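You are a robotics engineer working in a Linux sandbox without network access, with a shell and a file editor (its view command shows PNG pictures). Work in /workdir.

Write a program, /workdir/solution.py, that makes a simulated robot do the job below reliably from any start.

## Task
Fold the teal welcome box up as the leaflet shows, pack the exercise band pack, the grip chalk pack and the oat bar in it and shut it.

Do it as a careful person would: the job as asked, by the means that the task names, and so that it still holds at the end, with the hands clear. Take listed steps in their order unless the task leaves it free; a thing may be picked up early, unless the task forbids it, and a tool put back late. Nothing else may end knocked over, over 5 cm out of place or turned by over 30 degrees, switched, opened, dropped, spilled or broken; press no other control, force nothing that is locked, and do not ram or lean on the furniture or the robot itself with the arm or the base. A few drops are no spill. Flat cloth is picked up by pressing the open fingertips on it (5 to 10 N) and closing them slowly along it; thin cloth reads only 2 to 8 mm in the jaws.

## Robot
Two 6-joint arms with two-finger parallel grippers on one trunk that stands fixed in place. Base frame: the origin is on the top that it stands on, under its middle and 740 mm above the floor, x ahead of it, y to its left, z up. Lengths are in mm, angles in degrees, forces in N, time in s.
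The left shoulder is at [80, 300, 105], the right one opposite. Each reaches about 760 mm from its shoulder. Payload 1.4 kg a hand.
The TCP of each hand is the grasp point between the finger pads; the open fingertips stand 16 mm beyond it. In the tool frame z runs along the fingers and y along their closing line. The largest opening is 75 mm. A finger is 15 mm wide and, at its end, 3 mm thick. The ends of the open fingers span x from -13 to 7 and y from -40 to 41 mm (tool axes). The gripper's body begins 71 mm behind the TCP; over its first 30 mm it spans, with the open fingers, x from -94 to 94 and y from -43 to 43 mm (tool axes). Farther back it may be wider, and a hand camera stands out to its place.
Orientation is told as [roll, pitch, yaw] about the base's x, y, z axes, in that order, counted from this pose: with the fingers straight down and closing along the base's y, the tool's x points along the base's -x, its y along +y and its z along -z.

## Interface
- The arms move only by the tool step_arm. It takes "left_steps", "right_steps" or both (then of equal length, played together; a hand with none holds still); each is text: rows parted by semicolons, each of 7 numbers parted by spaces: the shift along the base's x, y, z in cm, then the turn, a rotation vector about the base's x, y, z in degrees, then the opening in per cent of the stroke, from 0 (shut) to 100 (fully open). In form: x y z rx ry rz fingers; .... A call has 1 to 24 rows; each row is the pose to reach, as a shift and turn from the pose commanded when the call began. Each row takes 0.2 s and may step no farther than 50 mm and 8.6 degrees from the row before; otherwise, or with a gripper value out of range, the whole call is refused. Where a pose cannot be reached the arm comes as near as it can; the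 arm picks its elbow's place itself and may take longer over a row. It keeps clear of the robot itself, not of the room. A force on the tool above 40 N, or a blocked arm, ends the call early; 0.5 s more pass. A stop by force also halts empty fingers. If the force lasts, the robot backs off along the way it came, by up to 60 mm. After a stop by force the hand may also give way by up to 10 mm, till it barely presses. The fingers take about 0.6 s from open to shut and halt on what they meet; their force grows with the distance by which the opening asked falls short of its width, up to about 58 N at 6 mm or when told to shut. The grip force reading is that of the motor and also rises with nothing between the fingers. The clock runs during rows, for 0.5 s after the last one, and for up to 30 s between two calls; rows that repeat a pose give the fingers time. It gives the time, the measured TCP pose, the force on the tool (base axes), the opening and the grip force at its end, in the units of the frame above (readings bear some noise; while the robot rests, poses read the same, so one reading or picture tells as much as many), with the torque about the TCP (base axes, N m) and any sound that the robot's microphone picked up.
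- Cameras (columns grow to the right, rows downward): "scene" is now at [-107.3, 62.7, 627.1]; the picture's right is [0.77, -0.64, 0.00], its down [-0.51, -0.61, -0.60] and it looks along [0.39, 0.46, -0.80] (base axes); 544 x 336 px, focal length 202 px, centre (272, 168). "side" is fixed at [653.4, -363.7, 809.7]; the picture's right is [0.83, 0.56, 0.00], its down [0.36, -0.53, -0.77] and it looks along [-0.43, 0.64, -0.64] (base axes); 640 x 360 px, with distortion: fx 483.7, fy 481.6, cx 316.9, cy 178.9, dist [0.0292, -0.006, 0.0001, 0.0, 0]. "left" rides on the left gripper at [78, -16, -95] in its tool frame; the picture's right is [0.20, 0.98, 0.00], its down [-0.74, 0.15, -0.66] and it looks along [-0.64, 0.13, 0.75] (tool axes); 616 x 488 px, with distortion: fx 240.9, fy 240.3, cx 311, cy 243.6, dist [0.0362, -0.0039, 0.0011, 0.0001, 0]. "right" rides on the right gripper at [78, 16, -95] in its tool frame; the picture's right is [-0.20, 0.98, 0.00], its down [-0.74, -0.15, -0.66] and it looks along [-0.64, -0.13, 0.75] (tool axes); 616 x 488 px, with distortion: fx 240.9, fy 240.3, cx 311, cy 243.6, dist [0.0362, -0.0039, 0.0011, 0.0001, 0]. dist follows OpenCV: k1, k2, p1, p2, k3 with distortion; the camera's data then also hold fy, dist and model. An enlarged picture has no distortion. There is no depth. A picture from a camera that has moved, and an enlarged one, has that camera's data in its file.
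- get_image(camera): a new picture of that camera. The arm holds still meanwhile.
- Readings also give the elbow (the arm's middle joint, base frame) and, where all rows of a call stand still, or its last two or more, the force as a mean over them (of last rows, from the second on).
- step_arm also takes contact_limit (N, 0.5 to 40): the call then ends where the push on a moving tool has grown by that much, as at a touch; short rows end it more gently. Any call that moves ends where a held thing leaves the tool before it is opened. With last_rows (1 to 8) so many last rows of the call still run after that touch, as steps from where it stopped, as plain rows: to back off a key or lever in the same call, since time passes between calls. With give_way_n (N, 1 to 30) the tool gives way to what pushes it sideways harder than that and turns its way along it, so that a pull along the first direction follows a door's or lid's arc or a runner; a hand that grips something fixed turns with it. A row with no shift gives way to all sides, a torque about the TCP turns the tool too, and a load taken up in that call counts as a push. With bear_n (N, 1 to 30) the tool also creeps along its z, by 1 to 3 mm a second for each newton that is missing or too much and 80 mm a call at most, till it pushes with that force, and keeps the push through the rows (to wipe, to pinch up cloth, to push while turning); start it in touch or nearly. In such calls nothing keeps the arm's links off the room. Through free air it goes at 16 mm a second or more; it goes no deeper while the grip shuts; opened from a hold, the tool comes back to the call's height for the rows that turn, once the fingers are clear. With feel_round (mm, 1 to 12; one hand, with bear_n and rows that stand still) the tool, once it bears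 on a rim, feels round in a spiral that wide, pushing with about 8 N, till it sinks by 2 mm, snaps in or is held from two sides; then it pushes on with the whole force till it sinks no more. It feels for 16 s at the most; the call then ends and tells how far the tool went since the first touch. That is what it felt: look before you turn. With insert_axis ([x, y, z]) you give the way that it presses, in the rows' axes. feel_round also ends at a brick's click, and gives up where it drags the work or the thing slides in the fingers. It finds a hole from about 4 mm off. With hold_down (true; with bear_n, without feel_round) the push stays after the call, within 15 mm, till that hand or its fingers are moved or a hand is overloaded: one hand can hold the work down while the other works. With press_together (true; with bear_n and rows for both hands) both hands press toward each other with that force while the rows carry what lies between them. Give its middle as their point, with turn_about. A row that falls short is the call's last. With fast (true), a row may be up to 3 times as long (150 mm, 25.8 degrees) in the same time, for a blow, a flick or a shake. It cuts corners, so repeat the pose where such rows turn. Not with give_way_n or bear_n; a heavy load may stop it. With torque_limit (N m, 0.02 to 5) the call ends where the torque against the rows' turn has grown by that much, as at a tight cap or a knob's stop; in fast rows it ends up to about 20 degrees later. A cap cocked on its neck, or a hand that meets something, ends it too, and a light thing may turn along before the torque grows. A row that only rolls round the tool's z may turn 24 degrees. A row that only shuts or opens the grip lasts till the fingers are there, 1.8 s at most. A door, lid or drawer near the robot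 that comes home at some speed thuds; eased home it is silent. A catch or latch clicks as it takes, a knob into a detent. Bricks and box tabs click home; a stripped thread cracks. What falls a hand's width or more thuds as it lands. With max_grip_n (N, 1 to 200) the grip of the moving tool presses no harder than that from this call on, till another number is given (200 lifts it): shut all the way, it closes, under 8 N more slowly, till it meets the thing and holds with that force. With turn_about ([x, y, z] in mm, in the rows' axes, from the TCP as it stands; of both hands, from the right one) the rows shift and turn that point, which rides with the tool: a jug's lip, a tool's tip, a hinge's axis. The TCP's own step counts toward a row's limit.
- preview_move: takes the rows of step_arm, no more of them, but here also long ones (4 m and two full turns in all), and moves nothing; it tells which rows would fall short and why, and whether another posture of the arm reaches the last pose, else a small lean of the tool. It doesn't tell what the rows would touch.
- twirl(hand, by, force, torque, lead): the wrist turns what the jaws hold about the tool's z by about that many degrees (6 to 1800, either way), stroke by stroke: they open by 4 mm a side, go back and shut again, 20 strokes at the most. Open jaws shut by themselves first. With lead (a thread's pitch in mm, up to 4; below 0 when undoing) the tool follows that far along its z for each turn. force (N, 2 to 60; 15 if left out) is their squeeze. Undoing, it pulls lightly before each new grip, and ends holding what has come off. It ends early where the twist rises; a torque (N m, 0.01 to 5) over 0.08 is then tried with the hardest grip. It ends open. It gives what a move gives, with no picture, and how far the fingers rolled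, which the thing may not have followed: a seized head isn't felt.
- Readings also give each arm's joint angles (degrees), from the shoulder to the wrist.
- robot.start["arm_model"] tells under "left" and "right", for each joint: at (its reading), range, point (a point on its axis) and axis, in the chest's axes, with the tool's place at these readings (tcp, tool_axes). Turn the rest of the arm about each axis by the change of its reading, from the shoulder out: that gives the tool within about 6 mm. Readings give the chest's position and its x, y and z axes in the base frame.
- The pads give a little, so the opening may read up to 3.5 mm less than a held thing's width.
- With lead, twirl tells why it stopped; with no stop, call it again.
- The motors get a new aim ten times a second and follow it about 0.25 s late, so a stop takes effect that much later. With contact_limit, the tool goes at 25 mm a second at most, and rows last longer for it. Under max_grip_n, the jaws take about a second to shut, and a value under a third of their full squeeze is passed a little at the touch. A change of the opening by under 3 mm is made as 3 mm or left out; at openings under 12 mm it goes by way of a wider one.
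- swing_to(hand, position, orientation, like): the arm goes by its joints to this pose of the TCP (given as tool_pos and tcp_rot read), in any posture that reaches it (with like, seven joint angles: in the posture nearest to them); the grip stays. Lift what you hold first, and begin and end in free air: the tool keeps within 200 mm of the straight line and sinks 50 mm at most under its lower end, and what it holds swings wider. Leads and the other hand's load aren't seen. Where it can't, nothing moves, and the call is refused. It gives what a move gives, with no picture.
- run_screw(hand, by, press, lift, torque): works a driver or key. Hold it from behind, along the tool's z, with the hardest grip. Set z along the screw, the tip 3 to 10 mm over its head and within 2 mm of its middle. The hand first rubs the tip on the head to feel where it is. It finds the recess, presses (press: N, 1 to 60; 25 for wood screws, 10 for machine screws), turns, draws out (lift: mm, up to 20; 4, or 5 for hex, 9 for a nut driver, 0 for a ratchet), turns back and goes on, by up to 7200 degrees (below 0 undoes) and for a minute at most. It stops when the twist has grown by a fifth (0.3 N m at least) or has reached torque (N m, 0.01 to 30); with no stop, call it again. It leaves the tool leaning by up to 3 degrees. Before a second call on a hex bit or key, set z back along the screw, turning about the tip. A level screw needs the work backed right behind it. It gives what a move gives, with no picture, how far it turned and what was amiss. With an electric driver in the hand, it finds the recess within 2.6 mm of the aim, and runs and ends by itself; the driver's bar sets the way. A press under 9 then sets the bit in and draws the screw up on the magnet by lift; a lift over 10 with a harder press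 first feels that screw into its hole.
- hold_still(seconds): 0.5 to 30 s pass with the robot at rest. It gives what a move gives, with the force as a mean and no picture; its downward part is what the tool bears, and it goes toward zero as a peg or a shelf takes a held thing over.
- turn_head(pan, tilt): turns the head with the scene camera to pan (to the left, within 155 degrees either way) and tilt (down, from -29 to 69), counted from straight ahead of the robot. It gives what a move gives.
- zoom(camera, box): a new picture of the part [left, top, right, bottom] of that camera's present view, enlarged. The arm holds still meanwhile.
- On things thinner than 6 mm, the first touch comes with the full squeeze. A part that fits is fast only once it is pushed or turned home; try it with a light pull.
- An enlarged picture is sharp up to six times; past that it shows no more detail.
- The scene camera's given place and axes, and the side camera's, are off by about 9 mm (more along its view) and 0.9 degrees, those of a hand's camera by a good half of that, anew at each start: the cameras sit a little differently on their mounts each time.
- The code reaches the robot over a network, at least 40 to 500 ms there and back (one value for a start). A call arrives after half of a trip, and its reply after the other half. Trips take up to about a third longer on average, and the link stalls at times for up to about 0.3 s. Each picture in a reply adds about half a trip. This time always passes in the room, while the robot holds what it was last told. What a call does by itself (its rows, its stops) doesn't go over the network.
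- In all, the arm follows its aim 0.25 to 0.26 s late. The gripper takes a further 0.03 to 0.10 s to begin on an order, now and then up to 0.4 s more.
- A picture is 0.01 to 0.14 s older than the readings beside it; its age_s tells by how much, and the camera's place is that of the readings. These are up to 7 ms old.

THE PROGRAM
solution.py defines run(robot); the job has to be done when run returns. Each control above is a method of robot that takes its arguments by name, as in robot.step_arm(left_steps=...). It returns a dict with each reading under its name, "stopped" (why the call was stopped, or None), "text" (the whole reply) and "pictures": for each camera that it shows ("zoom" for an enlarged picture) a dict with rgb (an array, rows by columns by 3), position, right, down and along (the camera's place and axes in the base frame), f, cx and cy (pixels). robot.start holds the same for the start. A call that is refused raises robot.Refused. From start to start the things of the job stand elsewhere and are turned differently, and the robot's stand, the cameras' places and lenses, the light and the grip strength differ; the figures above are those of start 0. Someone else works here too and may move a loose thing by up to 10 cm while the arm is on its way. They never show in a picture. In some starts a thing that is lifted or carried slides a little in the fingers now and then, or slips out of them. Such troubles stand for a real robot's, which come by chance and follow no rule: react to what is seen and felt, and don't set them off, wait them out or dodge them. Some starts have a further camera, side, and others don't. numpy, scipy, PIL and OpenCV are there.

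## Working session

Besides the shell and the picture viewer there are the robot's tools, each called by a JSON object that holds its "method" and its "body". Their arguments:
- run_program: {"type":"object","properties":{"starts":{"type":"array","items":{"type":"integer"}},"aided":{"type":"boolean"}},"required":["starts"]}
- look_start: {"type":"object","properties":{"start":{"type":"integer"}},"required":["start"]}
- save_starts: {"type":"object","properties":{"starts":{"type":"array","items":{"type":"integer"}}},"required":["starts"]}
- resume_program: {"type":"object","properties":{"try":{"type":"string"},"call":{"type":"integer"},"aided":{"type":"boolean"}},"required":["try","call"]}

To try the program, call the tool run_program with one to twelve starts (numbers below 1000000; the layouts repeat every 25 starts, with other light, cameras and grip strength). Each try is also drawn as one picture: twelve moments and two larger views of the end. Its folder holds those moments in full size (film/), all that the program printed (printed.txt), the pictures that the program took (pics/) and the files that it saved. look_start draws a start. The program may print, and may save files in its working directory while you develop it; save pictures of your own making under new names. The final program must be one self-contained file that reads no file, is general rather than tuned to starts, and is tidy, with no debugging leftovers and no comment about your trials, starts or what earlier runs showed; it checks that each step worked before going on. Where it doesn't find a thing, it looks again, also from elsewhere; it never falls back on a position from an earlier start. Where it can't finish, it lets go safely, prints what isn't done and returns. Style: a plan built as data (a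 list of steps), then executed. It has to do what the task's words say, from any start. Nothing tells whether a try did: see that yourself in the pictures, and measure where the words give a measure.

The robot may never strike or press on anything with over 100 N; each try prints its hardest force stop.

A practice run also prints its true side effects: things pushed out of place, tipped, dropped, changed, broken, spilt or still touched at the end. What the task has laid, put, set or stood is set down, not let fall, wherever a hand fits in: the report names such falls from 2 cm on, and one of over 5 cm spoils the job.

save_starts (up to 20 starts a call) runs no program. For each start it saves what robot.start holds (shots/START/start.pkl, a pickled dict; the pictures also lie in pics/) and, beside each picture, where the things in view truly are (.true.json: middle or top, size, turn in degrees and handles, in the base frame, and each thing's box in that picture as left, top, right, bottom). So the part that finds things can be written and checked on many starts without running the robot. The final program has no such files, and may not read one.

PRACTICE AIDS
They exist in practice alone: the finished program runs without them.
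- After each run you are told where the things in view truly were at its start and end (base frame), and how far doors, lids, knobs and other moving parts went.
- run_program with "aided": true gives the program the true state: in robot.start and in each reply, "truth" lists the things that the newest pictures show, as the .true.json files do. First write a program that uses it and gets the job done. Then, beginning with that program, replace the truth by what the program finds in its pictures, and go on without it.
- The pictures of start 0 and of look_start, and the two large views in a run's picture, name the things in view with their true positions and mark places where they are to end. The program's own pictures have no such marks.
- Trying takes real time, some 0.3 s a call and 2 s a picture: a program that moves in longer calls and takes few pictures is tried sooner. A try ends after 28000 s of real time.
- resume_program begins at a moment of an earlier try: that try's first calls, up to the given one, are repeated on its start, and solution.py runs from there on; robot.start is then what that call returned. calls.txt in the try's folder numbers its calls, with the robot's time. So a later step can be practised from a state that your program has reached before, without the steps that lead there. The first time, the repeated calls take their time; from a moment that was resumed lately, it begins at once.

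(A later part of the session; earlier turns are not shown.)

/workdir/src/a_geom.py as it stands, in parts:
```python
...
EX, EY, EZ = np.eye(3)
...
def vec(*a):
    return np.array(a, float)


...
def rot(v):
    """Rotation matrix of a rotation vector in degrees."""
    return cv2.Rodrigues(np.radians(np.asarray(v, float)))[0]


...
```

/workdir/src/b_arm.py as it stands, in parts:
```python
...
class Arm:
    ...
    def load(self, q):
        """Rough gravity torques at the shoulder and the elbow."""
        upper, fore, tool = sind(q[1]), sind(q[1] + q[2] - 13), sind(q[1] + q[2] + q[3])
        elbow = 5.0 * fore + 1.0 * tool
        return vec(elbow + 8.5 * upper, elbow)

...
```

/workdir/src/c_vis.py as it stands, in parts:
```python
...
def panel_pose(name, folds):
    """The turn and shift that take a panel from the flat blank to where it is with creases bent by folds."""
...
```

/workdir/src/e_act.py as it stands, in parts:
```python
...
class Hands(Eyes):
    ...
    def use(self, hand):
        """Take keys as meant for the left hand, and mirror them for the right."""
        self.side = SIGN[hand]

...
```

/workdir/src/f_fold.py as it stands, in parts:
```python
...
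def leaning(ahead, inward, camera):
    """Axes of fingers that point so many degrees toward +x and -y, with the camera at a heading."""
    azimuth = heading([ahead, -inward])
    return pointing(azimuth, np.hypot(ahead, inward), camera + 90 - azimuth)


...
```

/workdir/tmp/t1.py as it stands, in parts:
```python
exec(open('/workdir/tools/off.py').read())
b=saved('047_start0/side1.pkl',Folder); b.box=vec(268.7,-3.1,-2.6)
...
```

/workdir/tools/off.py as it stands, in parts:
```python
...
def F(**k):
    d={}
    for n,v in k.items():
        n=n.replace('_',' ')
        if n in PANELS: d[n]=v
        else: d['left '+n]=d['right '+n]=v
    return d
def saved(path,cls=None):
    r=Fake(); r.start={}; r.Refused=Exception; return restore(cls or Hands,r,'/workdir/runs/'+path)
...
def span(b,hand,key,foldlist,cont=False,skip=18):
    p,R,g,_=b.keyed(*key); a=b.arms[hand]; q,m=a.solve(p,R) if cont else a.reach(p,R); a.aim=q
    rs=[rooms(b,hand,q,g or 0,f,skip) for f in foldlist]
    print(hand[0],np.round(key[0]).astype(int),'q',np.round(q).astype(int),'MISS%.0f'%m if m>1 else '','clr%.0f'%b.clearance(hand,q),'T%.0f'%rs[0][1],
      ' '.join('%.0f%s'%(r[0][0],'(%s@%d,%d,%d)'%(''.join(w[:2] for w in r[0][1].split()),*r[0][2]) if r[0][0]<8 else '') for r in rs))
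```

{"method": "resume_program", "body": {"try": "050_start0", "call": 326, "aided": true}}

```text
start 0: the program ran to its end; ended at 590 s after 59 calls; force stops 0; side effects: none; picture: runs/051_start0/film.png
truly, at the start (base frame, mm): teal welcome box middle [217.0, 220.0, 2.0], turned 87.0 degrees; exercise band pack middle [54.0, 572.0, 17.0], turned 91.0 degrees; teal welcome box inside top [213.0, 220.0, 3.0], turned 87.0 degrees; grip chalk pack middle [143.0, 567.0, 17.0], turned 87.0 degrees; oat bar middle [228.0, 563.0, 16.0], turned 84.0 degrees; teal welcome box right front ear middle [304.0, 323.0, 2.0], turned to -0.0 degrees (shut 90.0, open 0.0); teal welcome box front wall middle [299.0, 215.0, 2.0], turned to 0.0 degrees (shut 90.0, open 0.0); teal welcome box right outer wall middle [223.0, 337.0, 2.0], turned to -0.0 degrees (shut 90.0, open 0.0); teal welcome box right wall top middle [225.0, 369.0, 2.0], turned to 0.0 degrees (shut 90.0, open 0.0); teal welcome box right inner wall middle [227.0, 401.0, 2.0], turned to 0.0 degrees (shut 90.0, open 0.0); teal welcome box left front ear middle [292.0, 106.0, 2.0], turned to -0.0 degrees (shut 90.0, open 0.0); teal welcome box right back ear middle [141.0, 333.0, 2.0], turned to 0.0 degrees (shut 90.0, open 0.0); teal welcome box left outer wall middle [210.0, 102.0, 2.0], turned to -0.0 degrees (shut 90.0, open 0.0); teal welcome box back wall middle [133.0, 225.0, 2.0], turned to -0.0 degrees (shut 90.0, open 0.0); teal welcome box left wall top middle [208.0, 70.0, 2.0], turned to 0.0 degrees (shut 90.0, open 0.0); teal welcome box left inner wall middle [206.0, 38.0, 2.0], turned to 0.0 degrees (shut 90.0, open 0.0)
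truly, at the end (base frame, mm): teal welcome box middle [279.0, -4.0, 2.0], turned -92.0 degrees; exercise band pack middle [54.0, 572.0, 17.0], turned 91.0 degrees; teal welcome box inside top [283.0, -4.0, 3.0], turned -92.0 degrees; grip chalk pack middle [143.0, 567.0, 17.0], turned 87.0 degrees; oat bar middle [228.0, 563.0, 16.0], turned 84.0 degrees; teal welcome box right lid wing middle [330.0, -104.0, 113.0], turned to -0.1 degrees (shut 90.0, open 0.0); teal welcome box right wall top middle [276.0, -89.0, 60.0], turned to 87.2 degrees (shut 90.0, open 0.0); teal welcome box right outer wall middle [276.0, -92.0, 31.0], turned to 89.5 degrees (shut 90.0, open 0.0); teal welcome box right front ear middle [245.0, -87.0, 29.0], turned to 89.5 degrees (shut 90.0, open 0.0); teal welcome box right inner wall middle [276.0, -85.0, 31.0], turned to 92.0 degrees (shut 90.0, open 0.0); welcome box board middle [148.0, 567.0, 4.0], turned 87.0 degrees; teal welcome box right back ear middle [307.0, -90.0, 29.0], turned to 89.5 degrees (shut 90.0, open 0.0); teal welcome box left front ear middle [252.0, 83.0, 29.0], turned to 89.5 degrees (shut 90.0, open 0.0); teal welcome box left wall top middle [282.0, 82.0, 60.0], turned to 87.7 degrees (shut 90.0, open 0.0); teal welcome box left outer wall middle [283.0, 85.0, 31.0], turned to 89.5 degrees (shut 90.0, open 0.0); teal welcome box left lid wing middle [338.0, 92.0, 113.0], turned to 0.0 degrees (shut 90.0, open 0.0)
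truly, parts that move: teal welcome box right front ear turns from 90 (shut) to 0 (open) degrees: -0 at the start, -0 to 92.6 on the way, 89.5 at the end; teal welcome box front wall turns from 90 (shut) to 0 (open) degrees: 0 at the start, 0 to 90 on the way, 89.3 at the end; teal welcome box right outer wall turns from 90 (shut) to 0 (open) degrees: -0 at the start, -0 to 90.5 on the way, 89.5 at the end; teal welcome box right wall top turns from 90 (shut) to 0 (open) degrees: 0 at the start, 0 to 98.3 on the way, 87.2 at the end; teal welcome box right inner wall turns from 90 (shut) to 0 (open) degrees: 0 at the start, 0 to 109 on the way, 92 at the end; teal welcome box left front ear turns from 90 (shut) to 0 (open) degrees: -0 at the start, -0 to 102.1 on the way, 89.5 at the end; teal welcome box right back ear turns from 90 (shut) to 0 (open) degrees: 0 at the start, 0 to 95.6 on the way, 89.5 at the end; teal welcome box left outer wall turns from 90 (shut) to 0 (open) degrees: -0 at the start, -0 to 90.5 on the way, 89.5 at the end
w=9 row=41 rwt=9
rise 70 f0.0 lag0.5 #347 r[ -8.8 146.   94.8] F[-0.4  1.5 -1.3] g35.5 box 279,-2,2 y-1 t0 bw?=88 fw=90 lbe?=89 lfe=90 liw=92 low=90 lwt=88 rbe=96 rfe=93 riw=7 row=63 rwt=8
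rise 92 f0.1 lag0.4 #349 r[  1.1 117.1 100.8] F[-2.2  2.9 -1.5] g60.8 box 279,-2,2 y-1 t0 bw?=88 fw=90 lbe?=89 lfe=90 liw=92 low=90 lwt=88 rbe=96 rfe=93 riw=6 row=87 rwt=6
roll 45 f2.0 lag-1.7 #351 r[-1.2 83.  90. ] F[0.9 1.7 2. ] g60.8 box 279,-2,2 y-1 t0 bw?=88 fw=90 lbe?=89 lfe=90 liw=92 low=90 lwt=88 rbe=96 rfe=93 riw=14 row=90 rwt=31
roll 92 f1.2 lag1.2 #353 r[-2.7 67.9 56.3] F[0.6 0.9 3.2] g70.7 box 279,-2,2 y-1 t0 bw?=88 fw=90 lbe?=89 lfe=90 liw=92 low=90 lwt=88 rbe=96 rfe=93 riw=12 row=90 rwt=77
CHECKPOINT half call 353
roll 104 #355 r[-5.1 69.  44.2] F[ 0.8  1.1 -0.1] g64.6 box 279,-2,2 y-1 t0 bw?=88 fw=90 lbe?=89 lfe=90 liw=92 low=90 lwt=88 rbe=96 rfe=93 riw=12 row=88 rwt=96
roll 119 #357 r[-7.5 66.1 34.3] F[-0.7  1.   0.8] g55.4 box 279,-2,2 y-1 t0 bw=88 fw=90 lbe?=89 lfe=90 liw=92 low=90 lwt=88 rbe=94 rfe=93 riw=26 row=88 rwt=94
roll 134 #359 r[-8.9 69.3 24.1] F[0.1 2.  0.4] g47.0 box 279,-2,2 y-1 t0 bw=88 fw=90 lbe?=89 lfe=90 liw=92 low=90 lwt=88 rbe=91 rfe=91 riw=38 row=88 rwt=98
roll 149 #361 r[-7.9 73.5 18.5] F[-1.7  3.   0.9] g35.5 box 279,-2,2 y-1 t0 bw=88 fw=90 lbe?=89 lfe=90 liw=92 low=90 lwt=88 rbe=90 rfe=91 riw=52 row=89 rwt=98
STOP call 362 stopped in row 3 (right hand): the held thing left the tool; the commanded pose is now the
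roll 164 #365 r[-6.9 80.2 11. ] F[-1.7  3.   0.8] g21.8 box 279,-2,2 y-1 t0 bw=88 fw=90 lbe?=89 lfe=90 liw=92 low=90 lwt=88 rbe=89 rfe=90 riw=102 row=89 rwt=72
roll 180 #367 r[-7.3 85.  10.7] F[-0.2  0.3  1.2] g9.6 box 280,-3,3 y-1 t1 bw=88 fw=89 lbe?=89 lfe=90 liw=92 low=90 lwt=88 rbe=90 rfe=90 riw=109 row=90 rwt=71
squeeze 0 #369 r[-9.6 86.5 10.3] F[-0.6  3.3 -2.3] g8.3 box 279,-3,2 y-2 t0 bw=88 fw=89 lbe?=89 lfe=90 liw=92 low=90 lwt=88 rbe=90 rfe=90 riw=107 row=90 rwt=74
ANCHOR left [ 0.   1.3 -0.7  1.   0.7 -0. ]
  SOUND 378 heard: click, click
press #381 r[-4.4 81.6 58. ] F[ 0.7 -0.8 16.2] g0.0 box 279,-3,2 y-2 t0 bw=89 fw=89 lbe?=89 lfe?=90 liw?=92 low?=90 lwt=88 rbe=90 rfe=90 riw=92 row=90 rwt=88
end #384 box 279,-4,2 y-2 t0 bw?=89 fw?=89 lbe?=89 lfe=90 liw?=92 low=90 lwt=88 rbe=90 rfe=90 riw=92 row=90 rwt=87
  seen #385 [276.2  -6.1  -2.7] f=88(0.4,85/89) b=91(0.5,0/0) l=-1(0.7,2/4) | box 279,-4,2 y-2 t0 bw?=89 fw?=89 lbe?=89 lfe=90 liw?=92 low=90 lwt=88 rbe=90 rfe=90 riw=92 row=90 rwt=87
CHECKPOINT side2 call 385
```

View /workdir/runs/051_start0/film.png

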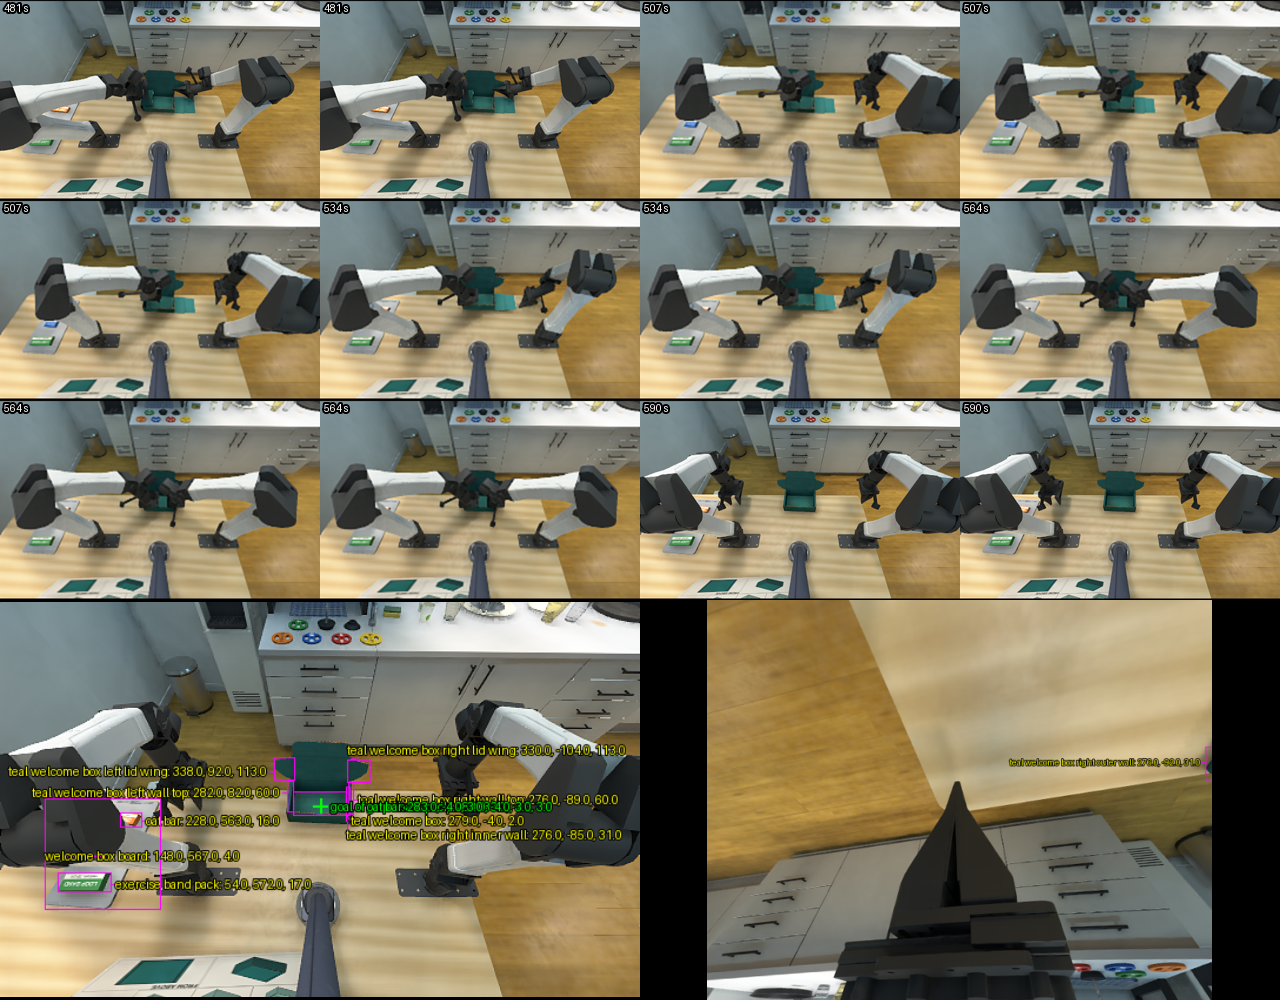

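```bash
cd /workdir
python3 - <<'E'
import json,glob
for n in (0,1,7,10,17):
    t=json.load(open(glob.glob(f'/workdir/shots/{n}/pics/*scene*.true.json')[0]))
    t=t if isinstance(t,list) else t.get('things',t)
    for x in t:
        if 'teal' not in x['name']: print(n,{k:v for k,v in x.items()})
E
```

```text
0 {'name': 'exercise band pack', 'centre': [54.0, 572.0, 17.0], 'size': [95.0, 42.0, 17.0], 'yaw': 91.0, 'tilt': 0, 'foot_top_z': [8.0, 25.0], 'box': [207, 150, 230, 172]}
0 {'name': 'grip chalk pack', 'centre': [143.0, 567.0, 17.0], 'size': [55.0, 40.0, 17.0], 'yaw': 87.0, 'tilt': 0, 'foot_top_z': [8.0, 25.0], 'box': [230, 143, 246, 158]}
0 {'name': 'oat bar', 'centre': [228.0, 563.0, 16.0], 'size': [100.0, 32.0, 16.0], 'yaw': 84.0, 'tilt': 0, 'foot_top_z': [8.0, 24.0], 'box': [247, 132, 265, 151]}
1 {'name': 'exercise band pack', 'centre': [50.0, 468.0, 17.0], 'size': [95.0, 42.0, 17.0], 'yaw': 94.0, 'tilt': 0, 'foot_top_z': [8.0, 25.0], 'box': [156, 186, 191, 211]}
1 {'name': 'grip chalk pack', 'centre': [140.0, 469.0, 17.0], 'size': [55.0, 40.0, 17.0], 'yaw': 91.0, 'tilt': 0, 'foot_top_z': [8.0, 25.0], 'box': [182, 168, 204, 186]}
1 {'name': 'oat bar', 'centre': [225.0, 469.0, 16.0], 'size': [100.0, 32.0, 16.0], 'yaw': 87.0, 'tilt': 0, 'foot_top_z': [8.0, 24.0], 'box': [195, 149, 210, 164]}
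1 {'name': 'welcome box board', 'centre': [145.0, 469.0, 4.0], 'size': [160.0, 300.0, 8.0], 'yaw': 90.0, 'tilt': 0, 'foot_top_z': [0.0, 8.0], 'box': [145, 141, 239, 226]}
7 {'name': 'exercise band pack', 'centre': [30.0, 480.0, 17.0], 'size': [95.0, 42.0, 17.0], 'yaw': 93.0, 'tilt': 0, 'foot_top_z': [8.0, 25.0], 'box': [195, 126, 225, 152]}
7 {'name': 'grip chalk pack', 'centre': [120.0, 479.0, 17.0], 'size': [55.0, 40.0, 17.0], 'yaw': 89.0, 'tilt': 0, 'foot_top_z': [8.0, 25.0], 'box': [221, 114, 241, 132]}
7 {'name': 'oat bar', 'centre': [205.0, 478.0, 16.0], 'size': [100.0, 32.0, 16.0], 'yaw': 86.0, 'tilt': 0, 'foot_top_z': [8.0, 24.0], 'box': [238, 97, 257, 119]}
7 {'name': 'welcome box board', 'centre': [125.0, 479.0, 4.0], 'size': [160.0, 300.0, 8.0], 'yaw': 89.0, 'tilt': 0, 'foot_top_z': [0.0, 8.0], 'box': [185, 90, 261, 166]}
10 {'name': 'exercise band pack', 'centre': [49.0, 518.0, 17.0], 'size': [95.0, 42.0, 17.0], 'yaw': 102.0, 'tilt': 0, 'foot_top_z': [8.0, 25.0], 'box': [237, 123, 267, 152]}
10 {'name': 'grip chalk pack', 'centre': [138.0, 531.0, 17.0], 'size': [55.0, 40.0, 17.0], 'yaw': 99.0, 'tilt': 0, 'foot_top_z': [8.0, 25.0], 'box': [266, 115, 287, 134]}
10 {'name': 'oat bar', 'centre': [222.0, 543.0, 16.0], 'size': [100.0, 32.0, 16.0], 'yaw': 95.0, 'tilt': 0, 'foot_top_z': [8.0, 24.0], 'box': [285, 100, 311, 126]}
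17 {'name': 'exercise band pack', 'centre': [29.0, 498.0, 17.0], 'size': [95.0, 42.0, 17.0], 'yaw': 79.0, 'tilt': 0, 'foot_top_z': [8.0, 25.0], 'box': [185, 123, 213, 155]}
17 {'name': 'grip chalk pack', 'centre': [116.0, 475.0, 17.0], 'size': [55.0, 40.0, 17.0], 'yaw': 76.0, 'tilt': 0, 'foot_top_z': [8.0, 25.0], 'box': [217, 117, 237, 138]}
17 {'name': 'oat bar', 'centre': [198.0, 454.0, 16.0], 'size': [100.0, 32.0, 16.0], 'yaw': 72.0, 'tilt': 0, 'foot_top_z': [8.0, 24.0], 'box': [242, 102, 256, 124]}
17 {'name': 'welcome box board', 'centre': [121.0, 474.0, 4.0], 'size': [160.0, 300.0, 8.0], 'yaw': 76.0, 'tilt': 0, 'foot_top_z': [0.0, 8.0], 'box': [174, 95, 284, 169]}
```

```bash
cd /workdir; cat > src/g_lid.py <<'E'


# ------------------------------------------------------------------- the lid

def tuck_grip(folds, slant=32, away=0):
    """Jaws astride the tuck, from its free edge and slanting in from the side."""
    R, t = panel_pose("tuck", folds)
    A = R @ rot(EY * 90) @ leaning(0, slant, 90)
    return R @ vec(236, 38, 1.5) + t - A[:, 2] * away, A
E
cat > tmp/t3.py <<'E'
exec(open('/workdir/tools/off.py').read())
b=saved('051_start0/side2.pkl',Folder); print(b.box)
base=F(front=90,back=90,front_ear=90,back_ear=90,wall=90,top=90,inner=90)
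b.use('left')
for sl in (25,35,45,55):
  print('slant',sl)
  for d,f in ((0,0),(0,30),(0,60),(0,85),(-10,95),(25,45)):
    fo=base|F(lid=d,tuck=f,wing=92)
    span(b,'left',(*tuck_grip(fo,sl),20),[fo],f>0,8)
E
python3 tmp/t3.py
```

```text
[276.2  -6.1  -2.7]
slant 25
l [ 54  38 184] q [ 39  21  63  83  70 -51]  clr158 T190 8
l [ 44  38 181] q [ 50  -5 102  47  93 -49]  clr182 T179 8
l [ 37  38 174] q [ 63 -17 133   8 119 -60]  clr144 T164 8
l [ 34  38 165] q [ 69  -7 156 -49 132 -83]  clr82 T126 8
l [ 52  38 164] q [ 65  -5 154 -50 128 -84]  clr86 T125 8
l [ -9  38 161] q [ 76 -20 146  -8 135 -62]  clr110 T142 8
slant 35
l [ 54  38 184] q [ 35  14  75  73  61 -52]  clr184 T188 8
l [ 44  38 181] q [ 45 -11 110  39  82 -53]  clr176 T177 8
l [ 37  38 174] q [ 58 -23 140   1 105 -64]  clr129 T160 8
l [ 34  38 165] q [ 64 -13 161 -51 117 -85]  clr62 T126 8(lewi@7,-26,-44)
l [ 52  38 164] q [ 60 -10 159 -52 113 -85]  clr68 T124 5(lewi@7,-26,-44)
l [ -9  38 161] q [ 72 -27 153 -14 121 -67]  clr89 T139 8
slant 45
l [ 54  38 184] q [ 30   8  86  63  52 -53]  clr194 T186 8
l [ 44  38 181] q [ 40 -15 117  30  70 -55]  clr171 T167 8
l [ 37  38 174] q [ 51 -27 145  -5  90 -68]  clr114 T147 8
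l [ 34  38 165] q [ 56 -17 165 -51  99 -85]  clr48 T125 0(lewi@7,-26,-44)
l [ 52  38 164] q [ 52 -13 163 -53  95 -86]  clr55 T123 0(lewi@7,-26,-44)
l [ -9  38 161] q [ 64 -33 159 -18 105 -71]  clr70 T131 8
slant 55
l [ 54  38 184] q [ 26   3  96  52  42 -52]  clr187 T160 8
l [ 44  38 181] q [ 34 -17 124  22  57 -57]  clr162 T144 8
l [ 37  38 174] q [ 42 -28 149 -11  73 -70]  clr103 T133 8
l [ 34  38 165] q [ 47 -19 166 -52  80 -86]  clr41 T124 1(lewi@7,-26,-44)
l [ 52  38 164] q [ 43 -14 164 -55  76 -86]  clr50 T122 1(lewi@7,-26,-44)
l [ -9  38 161] q [ 55 -37 163 -22  86 -74]  clr55 T122 8
```

```bash
cd /workdir; ls; ls src exp tools; wc -l src/*.py; cat mk.sh
```

```text
__pycache__
exp
mk.sh
old
pics
runs
shots
solution.py
src
start0
tmp
tools
exp:
e1.py
e10.py
e11.py
e12.py
e13.py
e14.py
e15.py
e16.py
e17.py
e18.py
e19.py
e2.py
e20.py
e3.py
e4.py
e5.py
e6.py
e7.py
e8.py
e9.py

src:
a_geom.py
b_arm.py
box0.py
c_vis.py
d_cal.py
dev.py
e_act.py
f_fold.py
g_lid.py
lib0.py
tips0.py
vis0.py

tools:
edge.py
mont.py
off.py
plan.py
rect.py
truth.py
   99 src/a_geom.py
  278 src/b_arm.py
   29 src/box0.py
  304 src/c_vis.py
  205 src/d_cal.py
   46 src/dev.py
   98 src/e_act.py
  296 src/f_fold.py
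    9 src/g_lid.py
   94 src/lib0.py
   14 src/tips0.py
   37 src/vis0.py
 1509 total
#!/bin/bash
cd /workdir; cat src/[a-z]_*.py src/dev.py "$@" > solution.py && python3 -m py_compile solution.py
```

```bash
cd /workdir; cat src/a_geom.py src/b_arm.py
```

```text
from functools import lru_cache

import cv2
import numpy as np
from scipy.optimize import least_squares
from scipy.spatial.transform import Rotation

HANDS = ("left", "right")
SIGN = {"left": 1, "right": -1}
EX, EY, EZ = np.eye(3)
DOWN = np.diag([-1.0, 1.0, -1.0])


class Trouble(Exception):
    """A step did not work."""


# ------------------------------------------------------------------ geometry

def vec(*a):
    return np.array(a, float)


def unit(v):
    v = np.asarray(v, float)
    return v / np.linalg.norm(v)


def rot(v):
    """Rotation matrix of a rotation vector in degrees."""
    return cv2.Rodrigues(np.radians(np.asarray(v, float)))[0]


def rotvec(R):
    return np.degrees(Rotation.from_matrix(R).as_rotvec())


def rot_z(a):
    return rot([0, 0, a])


def sind(a):
    return np.sin(np.radians(a))


def cosd(a):
    return np.cos(np.radians(a))


def heading(v):
    return np.degrees(np.arctan2(v[1], v[0]))


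def wrap(a):
    return (a + 180) % 360 - 180


def frame(z, y):
    """Tool axes with the fingers along z, closing as nearly along y as can be."""
    z, y = unit(z), np.asarray(y, float)
    y = unit(y - z * (y @ z))
    return np.column_stack([np.cross(y, z), y, z])


def pointing(azimuth, tilt, roll):
    """Tool axes: the fingers lean by tilt toward azimuth. At roll 0 they close in the plane of that lean,
    with the camera to the right of it."""
    return rot_z(azimuth) @ rot([0, -tilt, 0]) @ rot_z(90 + roll) @ DOWN


def project(cam, P):
    d = np.asarray(P, float) - cam["position"]
    z = np.maximum(d @ cam["along"], 1.0)
    x, y = d @ cam["right"] / z, d @ cam["down"] / z
    if cam.get("dist") is not None:
        k1, k2, p1, p2, _ = cam["dist"]
        r2 = np.minimum(x * x + y * y, 4.0)
        k = 1 + k1 * r2 + k2 * r2 * r2
        x, y = x * k + 2 * p1 * x * y + p2 * (r2 + 2 * x * x), y * k + p1 * (r2 + 2 * y * y) + 2 * p2 * x * y
    return np.stack([cam["cx"] + cam["f"] * x, cam["cy"] + cam.get("fy", cam["f"]) * y], -1)


def cam_axes(cam):
    return np.column_stack([cam["right"], cam["down"], cam["along"]])


def placed(cam, p, A):
    return dict(cam, position=p, right=A[:, 0], down=A[:, 1], along=A[:, 2])


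def shifted(cam, x):
    """The camera moved by x[:3] and turned by x[3:6], in base axes."""
    return placed(cam, cam["position"] + x[:3], rot(x[3:6]) @ cam_axes(cam))


def sample(img, uv):
    uv = uv.astype(np.float32) - 0.5
    return cv2.remap(img, uv[..., 0], uv[..., 1], cv2.INTER_LINEAR, borderValue=(np.nan,) * 3)


# ---------------------------------------------------------------------- arms

JOINTS = [0, 1, 3, 4, 5, 6]
TIP = 16.0
# Spread of an arm's unknown errors: camera mount, joint zeros, foot, joint scales, sag.
ARM_SPREAD = np.r_[[6] * 3, [0.4] * 3, 1, 1, 1, 2, 2, 2, 6, 6, 2.5, 0.5, 0.8, 0.3, 0.6, 1.5, 0.6, 0.6, 0.5, 0.3, 0.12, 0.15]
STIFFNESS = vec(80, 80, 80, 10, 10, 10)
PLAY = vec(0.16, 0.07, 0.04, 0.05, 0.07, 0.07)
HAND_BALLS = np.array([[-3, 0, 4, 13], [-14, 0, -18, 22], [-20, 0, -45, 30], [-55, 0, -50, 30], [-43, 0, -115, 33], [-43, 0, -155, 34],
                       [90, 0, -111, 32], [45, 0, -118, 18], [10, 0, -120, 14], [-80, 0, -98, 20]]
                      + [[x, y, -73, 26] for x in (-12, -43, -74) for y in (-25, 25)], float)
POST_BALLS = np.array([[0, 0, 20, 50]] + [[-0.2 * z, 0, z, 28] for z in range(70, 500, 40)], float)


def room(a, b):
    """The least distance between two sets of balls."""
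    return (np.linalg.norm(a[:, None, :3] - b[None, :, :3], axis=2) - a[:, None, 3] - b[None, :, 3]).min()


class Arm:
    """One arm: its model, its measured errors and what it was last told."""

    def __init__(self, hand, start):
        m = start["arm_model"][hand]
        chest = np.round(np.array(start["chest position"]) / 5) * 5
        self.hand = hand
        self.at = np.array(m["at"])[JOINTS]
        self.lo, self.hi = (np.array(m["range"])[JOINTS] + [1.5, -1.5]).T
        self.points = np.array(m["point"])[JOINTS] + chest
        self.axes = np.array([unit(m["axis"][j]) for j in JOINTS])
        self.tcp = np.array(m["tcp"]) + chest
        self.tool = frame(m["tool_axes"][2], m["tool_axes"][1])
        cam = start["pictures"][hand]
        self.lens = {k: v for k, v in cam.items() if k != "rgb"}
        self.mount = self.tool.T @ (cam["position"] - self.tcp), self.tool.T @ cam_axes(cam)
        self.err = np.zeros(len(ARM_SPREAD))
        self.q = self.at.copy()          # joints as read
        self.aim = self.at.copy()        # joints as wanted
        self.told = self.at.copy()       # joints as commanded
        self.way = np.zeros(6)           # the way each joint last moved, -1 to 1
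        self.lag = np.ones((2, 6))       # friction lag as a share of the usual one, for each way
        self.grip = 100.0
        self.push = np.zeros(3)          # the force that the fingertips are to exert

    def chain(self, q):
        """Tool pose, joint points and joint axes of the faultless arm."""
        R, t, P, A = np.eye(3), np.zeros(3), [], []
        for point, axis, a in zip(self.points, self.axes, np.radians(q - self.at)):
            P.append(R @ point + t)
            A.append(R @ axis)
            R = R @ cv2.Rodrigues(axis * a)[0]
            t = P[-1] - R @ point
        return R @ self.tcp + t, R @ self.tool, np.array(P), np.array(A)

    def load(self, q):
        """Rough gravity torques at the shoulder and the elbow."""
        upper, fore, tool = sind(q[1]), sind(q[1] + q[2] - 13), sind(q[1] + q[2] + q[3])
        elbow = 5.0 * fore + 1.0 * tool
        return vec(elbow + 8.5 * upper, elbow)

    def pose(self, q=None, err=None, way=None):
        """Where the tool truly is at these joint readings."""
        q, e = self.q if q is None else q, self.err if err is None else err
        true = q + e[6:12] + e[18:24] * (q - self.at) / 90
        true[1:3] += e[24:26] * (self.load(q) - [7, 5])
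        if way is not None:
            true -= PLAY * way
        p, R = self.chain(true)[:2]
        B = rot(e[15:18])
        return B @ (p - self.points[0]) + self.points[0] + e[12:15], B @ R

    def tip(self, q=None):
        """The point between the fingertips, and the tool's axes."""
        p, R = self.pose(q)
        return p + R[:, 2] * TIP, R

    def camera(self, q=None, err=None, way=None):
        e = self.err if err is None else err
        p, R = self.pose(q, e, way)
        return p + R @ (self.mount[0] + e[:3]), R @ rot(e[3:6]) @ self.mount[1]

    def solve(self, p, R, q=None, turn_weight=150.0):
        """Joint readings that bring the fingertips to a pose, and by how much they miss it."""
        q = np.array(self.aim if q is None else q)
        w = np.r_[1, 1, 1, [turn_weight] * 3]
        for _ in range(40):
            at, A = self.tip(q)
            miss = np.r_[p - at, cv2.Rodrigues(R @ A.T)[0].ravel()] * w
            if np.abs(miss).max() < 0.05:
                break
            t, A, points, axes = self.chain(q)
            jac = np.vstack([np.cross(axes, t + A[:, 2] * TIP - points).T, axes.T]) * w[:, None]
            slope = jac.T @ miss
            jac[:, ((q <= self.lo) & (slope < 0)) | ((q >= self.hi) & (slope > 0))] = 0
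            step = np.degrees(np.linalg.solve(jac.T @ jac + 10 * np.eye(6), jac.T @ miss))
            if np.abs(step).max() < 0.003:
                break
            q = np.clip(q + step * min(1, 20 / np.abs(step).max()), self.lo, self.hi)
        return q, np.linalg.norm(miss)

    def reach(self, p, R):
        """Like solve, but from a natural posture instead of the present one."""
        yaw = heading(p - 190 * R[:, 2] - self.points[0])
        q = vec(yaw * self.axes[0][2], 10, 100, 60, 90, 0)
        roll = wrap(heading(rot_z(-yaw) @ R[:, 1]) - 90) * self.axes[5][2]
        q[5] = np.clip(roll, -110, 110)
        return self.solve(np.asarray(p, float), R, q)

    def spheres(self, q):
        """Balls (x, y, z, radius) that roughly fill the hand, and those that fill the arm up to the forearm."""
        p, R, P, A = self.chain(q)
        hand = [[*(p + R @ ball[:3]), ball[3]] for ball in HAND_BALLS]
        hand += [[*P[3], 38], [*(P[4] + A[4] * 20 * np.sign(A[4] @ (P[4] - P[5]))), 38]]
        limbs = [[*(P[0] * [1, 1, 0] + [0, 0, 45]), 42]]
        limbs += [[*(P[1] + (P[2] - P[1]) * t), 37] for t in np.linspace(0, 1, 7)]
        limbs += [[*(P[2] + (P[3] - P[2]) * t), 35] for t in (0.2, 0.4, 0.6, 0.8)]
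        return np.array(hand), np.array(limbs)

    def friction(self, q):
        """The usual lag of each joint behind its command."""
        shoulder, elbow = np.abs(self.load(q))
        return vec(0.5, 0.45 + 0.1 * shoulder, 0.6 + 0.1 * elbow, 0.92, 0.95, 0.97)

    def command(self, q, way, push):
        """The joints to command so that the arm stands at q and its fingertips exert push."""
        p, R, points, axes = self.chain(q)
        torque = np.cross(axes, p + R[:, 2] * TIP - points) @ push / 1000
        return q + np.degrees(torque / STIFFNESS) + way * self.friction(q) * np.where(way > 0, self.lag[1], self.lag[0])

    def give(self, direction):
        """How far the fingertips yield to one newton along a direction."""
        p, R, points, axes = self.chain(self.aim)
        return float(((np.cross(axes, p + R[:, 2] * TIP - points) @ direction) ** 2 / STIFFNESS).sum() / 1000)

    def learn(self, moved):
        """Refine the friction lag from where a free move came to rest."""
        lag = (self.told - self.q) * self.way / self.friction(self.q)
        for j in np.nonzero((np.abs(moved) > 1.5) & (np.abs(self.way) > 0.99) & (np.abs(lag - 1) < 0.9))[0]:
            k = int(self.way[j] > 0)
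            gap = lag[j] - self.lag[k, j]
            self.lag[k, j] += 0.3 * gap
            self.lag[1 - k, j] += 0.1 * gap

    def line(self, poses, step=25.0, turn=6.0):
        """Rows (joints, opening, push) along straight lines through poses (p, R[, opening[, push]])."""
        q, grip, push, rows = self.aim, self.grip, self.push, []
        p, R = self.tip(q)
        for goal in poses:
            grip = goal[2] if len(goal) > 2 and goal[2] is not None else grip
            before, push = push, np.array(goal[3] if len(goal) > 3 else (0, 0, 0), float)
            dp, dr = goal[0] - p, rotvec(goal[1] @ R.T)
            n = int(max(np.linalg.norm(dp) / step, np.linalg.norm(dr) / turn) * 0.999) + 1
            for k in range(1, n + 1):
                q, miss = self.solve(p + dp * k / n, rot(dr * k / n) @ R, q, 40.0)
                if miss > 12:
                    raise Trouble(f"the {self.hand} arm does not reach {np.round(goal[0])}")
                rows.append((q, grip, before + (push - before) * k / n))
            p, R = goal[:2]
        return rows

    def arc(self, goal, grip=None, start=None):
        """Rows that turn all joints evenly to the goal's joints."""
        start = self.aim if start is None else start
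        ends = [self.chain(start + (goal - start) * k / 6)[:2] for k in range(7)]
        n = max(max(np.linalg.norm(b[0] - a[0]) / 36, np.linalg.norm(rotvec(b[1] @ a[1].T)) / 6.5)
                for a, b in zip(ends, ends[1:]))
        n = int(6 * n) + 1
        return [(start + (goal - start) * k / n, self.grip if grip is None else grip, np.zeros(3)) for k in range(1, n + 1)]


class Body:
    """The robot: plays joint rows on both arms and keeps the newest readings."""

    def __init__(self, robot):
        self.robot = robot
        self.arms = {h: Arm(h, robot.start) for h in HANDS}
        self.reply = robot.start
        self.heard = ""

    def note(self, reply):
        self.reply = reply
        self.heard += reply["text"].lower()
        for h, arm in self.arms.items():
            arm.q = np.array(reply[h + "_joint angles"])[JOINTS]
        return reply

    def gap(self, hand):
        return self.reply[hand + "_finger_gap"]

    def clearance(self, hand, q, other=None):
        """Room between an arm at joints q and the rest of the robot."""
        mate = self.arms["right" if hand == "left" else "left"]
        own, limbs = self.arms[hand].spheres(q)
        rest = np.vstack([*mate.spheres(mate.aim if other is None else other), POST_BALLS])
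        return min(room(own, limbs[:7]), room(np.vstack([own, limbs]), rest))

    def play(self, free=False, **rows):
        """Play rows, each joint led by its friction lag. With free, nothing is being touched."""
        options = {k: rows.pop(k) for k in list(rows) if k not in HANDS}
        n = max(len(r) for r in rows.values())
        last = {h: (self.arms[h].aim, self.arms[h].told, self.arms[h].way) for h in rows}
        began = {h: self.arms[h].aim for h in rows}
        plan = []
        for k in range(n):
            goal, parts = {}, 1
            for h, r in rows.items():
                arm, (q0, told0, way) = self.arms[h], last[h][:3]
                q, grip, push = r[min(k, len(r) - 1)]
                way = np.clip(way + (q - q0) / 0.12, -1, 1)
                goal[h] = (q, arm.command(q, way, push), way, grip, push)
                (p0, R0), (p1, R1) = arm.chain(told0)[:2], arm.chain(goal[h][1])[:2]
                parts = max(parts, int(max(np.linalg.norm(p1 - p0) / 47, np.linalg.norm(rotvec(R1 @ R0.T)) / 8.3)) + 1)
            for i in range(1, parts + 1):
                plan.append({h: (*(a + (b - a) * i / parts for a, b in zip(last[h][:2], goal[h][:2])), *goal[h][2:])
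                             for h in rows})
            last = goal
        for k in range(0, len(plan), 24):
            part, text = plan[k:k + 24], {}
            for h in rows:
                arm = self.arms[h]
                p0, R0 = arm.chain(arm.told)[:2]
                poses = [(*arm.chain(row[h][1])[:2], row[h][3]) for row in part]
                text[h + "_steps"] = "; ".join(
                    " ".join(f"{v:.3f}" for v in (*(p - p0) / 10, *rotvec(R @ R0.T), np.clip(g, 0, 100))) for p, R, g in poses)
            reply = self.note(self.robot.step_arm(**text, **options))
            stopped = reply["stopped"] or ("out of reach" if "out of reach" in reply["text"] else None)
            for h in rows:
                arm = self.arms[h]
                arm.aim, arm.told, arm.way, arm.grip, arm.push = part[-1][h]
                if stopped:
                    arm.aim, arm.told, arm.way, arm.push = arm.q.copy(), arm.q.copy(), np.zeros(6), np.zeros(3)
            if reply["stopped"]:
                self.regain([h for h in HANDS if h not in rows])
            if stopped:
                return stopped
        if free:
            for h in rows:
                self.arms[h].learn(self.arms[h].aim - began[h])
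        return None

    def regain(self, hands):
        """A stop sets the command of an idle hand, too, to where it is: give it back its push."""
        for h in hands:
            arm = self.arms[h]
            arm.told, arm.way = arm.q.copy(), np.zeros(6)
            push, arm.push = arm.push, np.zeros(3)
            if np.linalg.norm(push) > 0.5:
                self.play(**{h: [(arm.aim, arm.grip, push * part) for part in (0.4, 0.7, 1)]})

    def anchor(self, hand):
        """Command a free hand to where it is, so that no error of the relative steps is carried along."""
        arm = self.arms[hand]
        q = arm.q.copy()
        try:
            self.note(self.robot.swing_to(hand=hand, position=list(self.reply[hand + "_tool_pos"]),
                                          orientation=list(self.reply[hand + "_tcp_rot"]), like=list(self.reply[hand + "_joint angles"])))
        except self.robot.Refused:
            return
        arm.aim, arm.told, arm.way = q, q.copy(), np.zeros(6)

    def trim(self, *hands, within=1.2):
        """Nudge free hands that came to rest off their aim."""
        for _ in range(3):
            rows = {}
            for h in hands:
                arm = self.arms[h]
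                off = arm.aim - arm.q
                if np.linalg.norm(arm.tip(arm.aim)[0] - arm.tip()[0]) > within or np.abs(off).max() > 1.0:
                    for j in np.nonzero((off * arm.way > 0.08) & (np.abs(arm.way) > 0.99))[0]:
                        k = int(arm.way[j] > 0)
                        arm.lag[k, j] = min(2.0, arm.lag[k, j] + abs(off[j]) / arm.friction(arm.q)[j])
                    arm.way = np.where(np.abs(off) > 0.08, np.sign(off), 0.5 * arm.way)
                    rows[h] = [(arm.aim, arm.grip, arm.push)]
            if not rows:
                return
            self.play(**rows)
```

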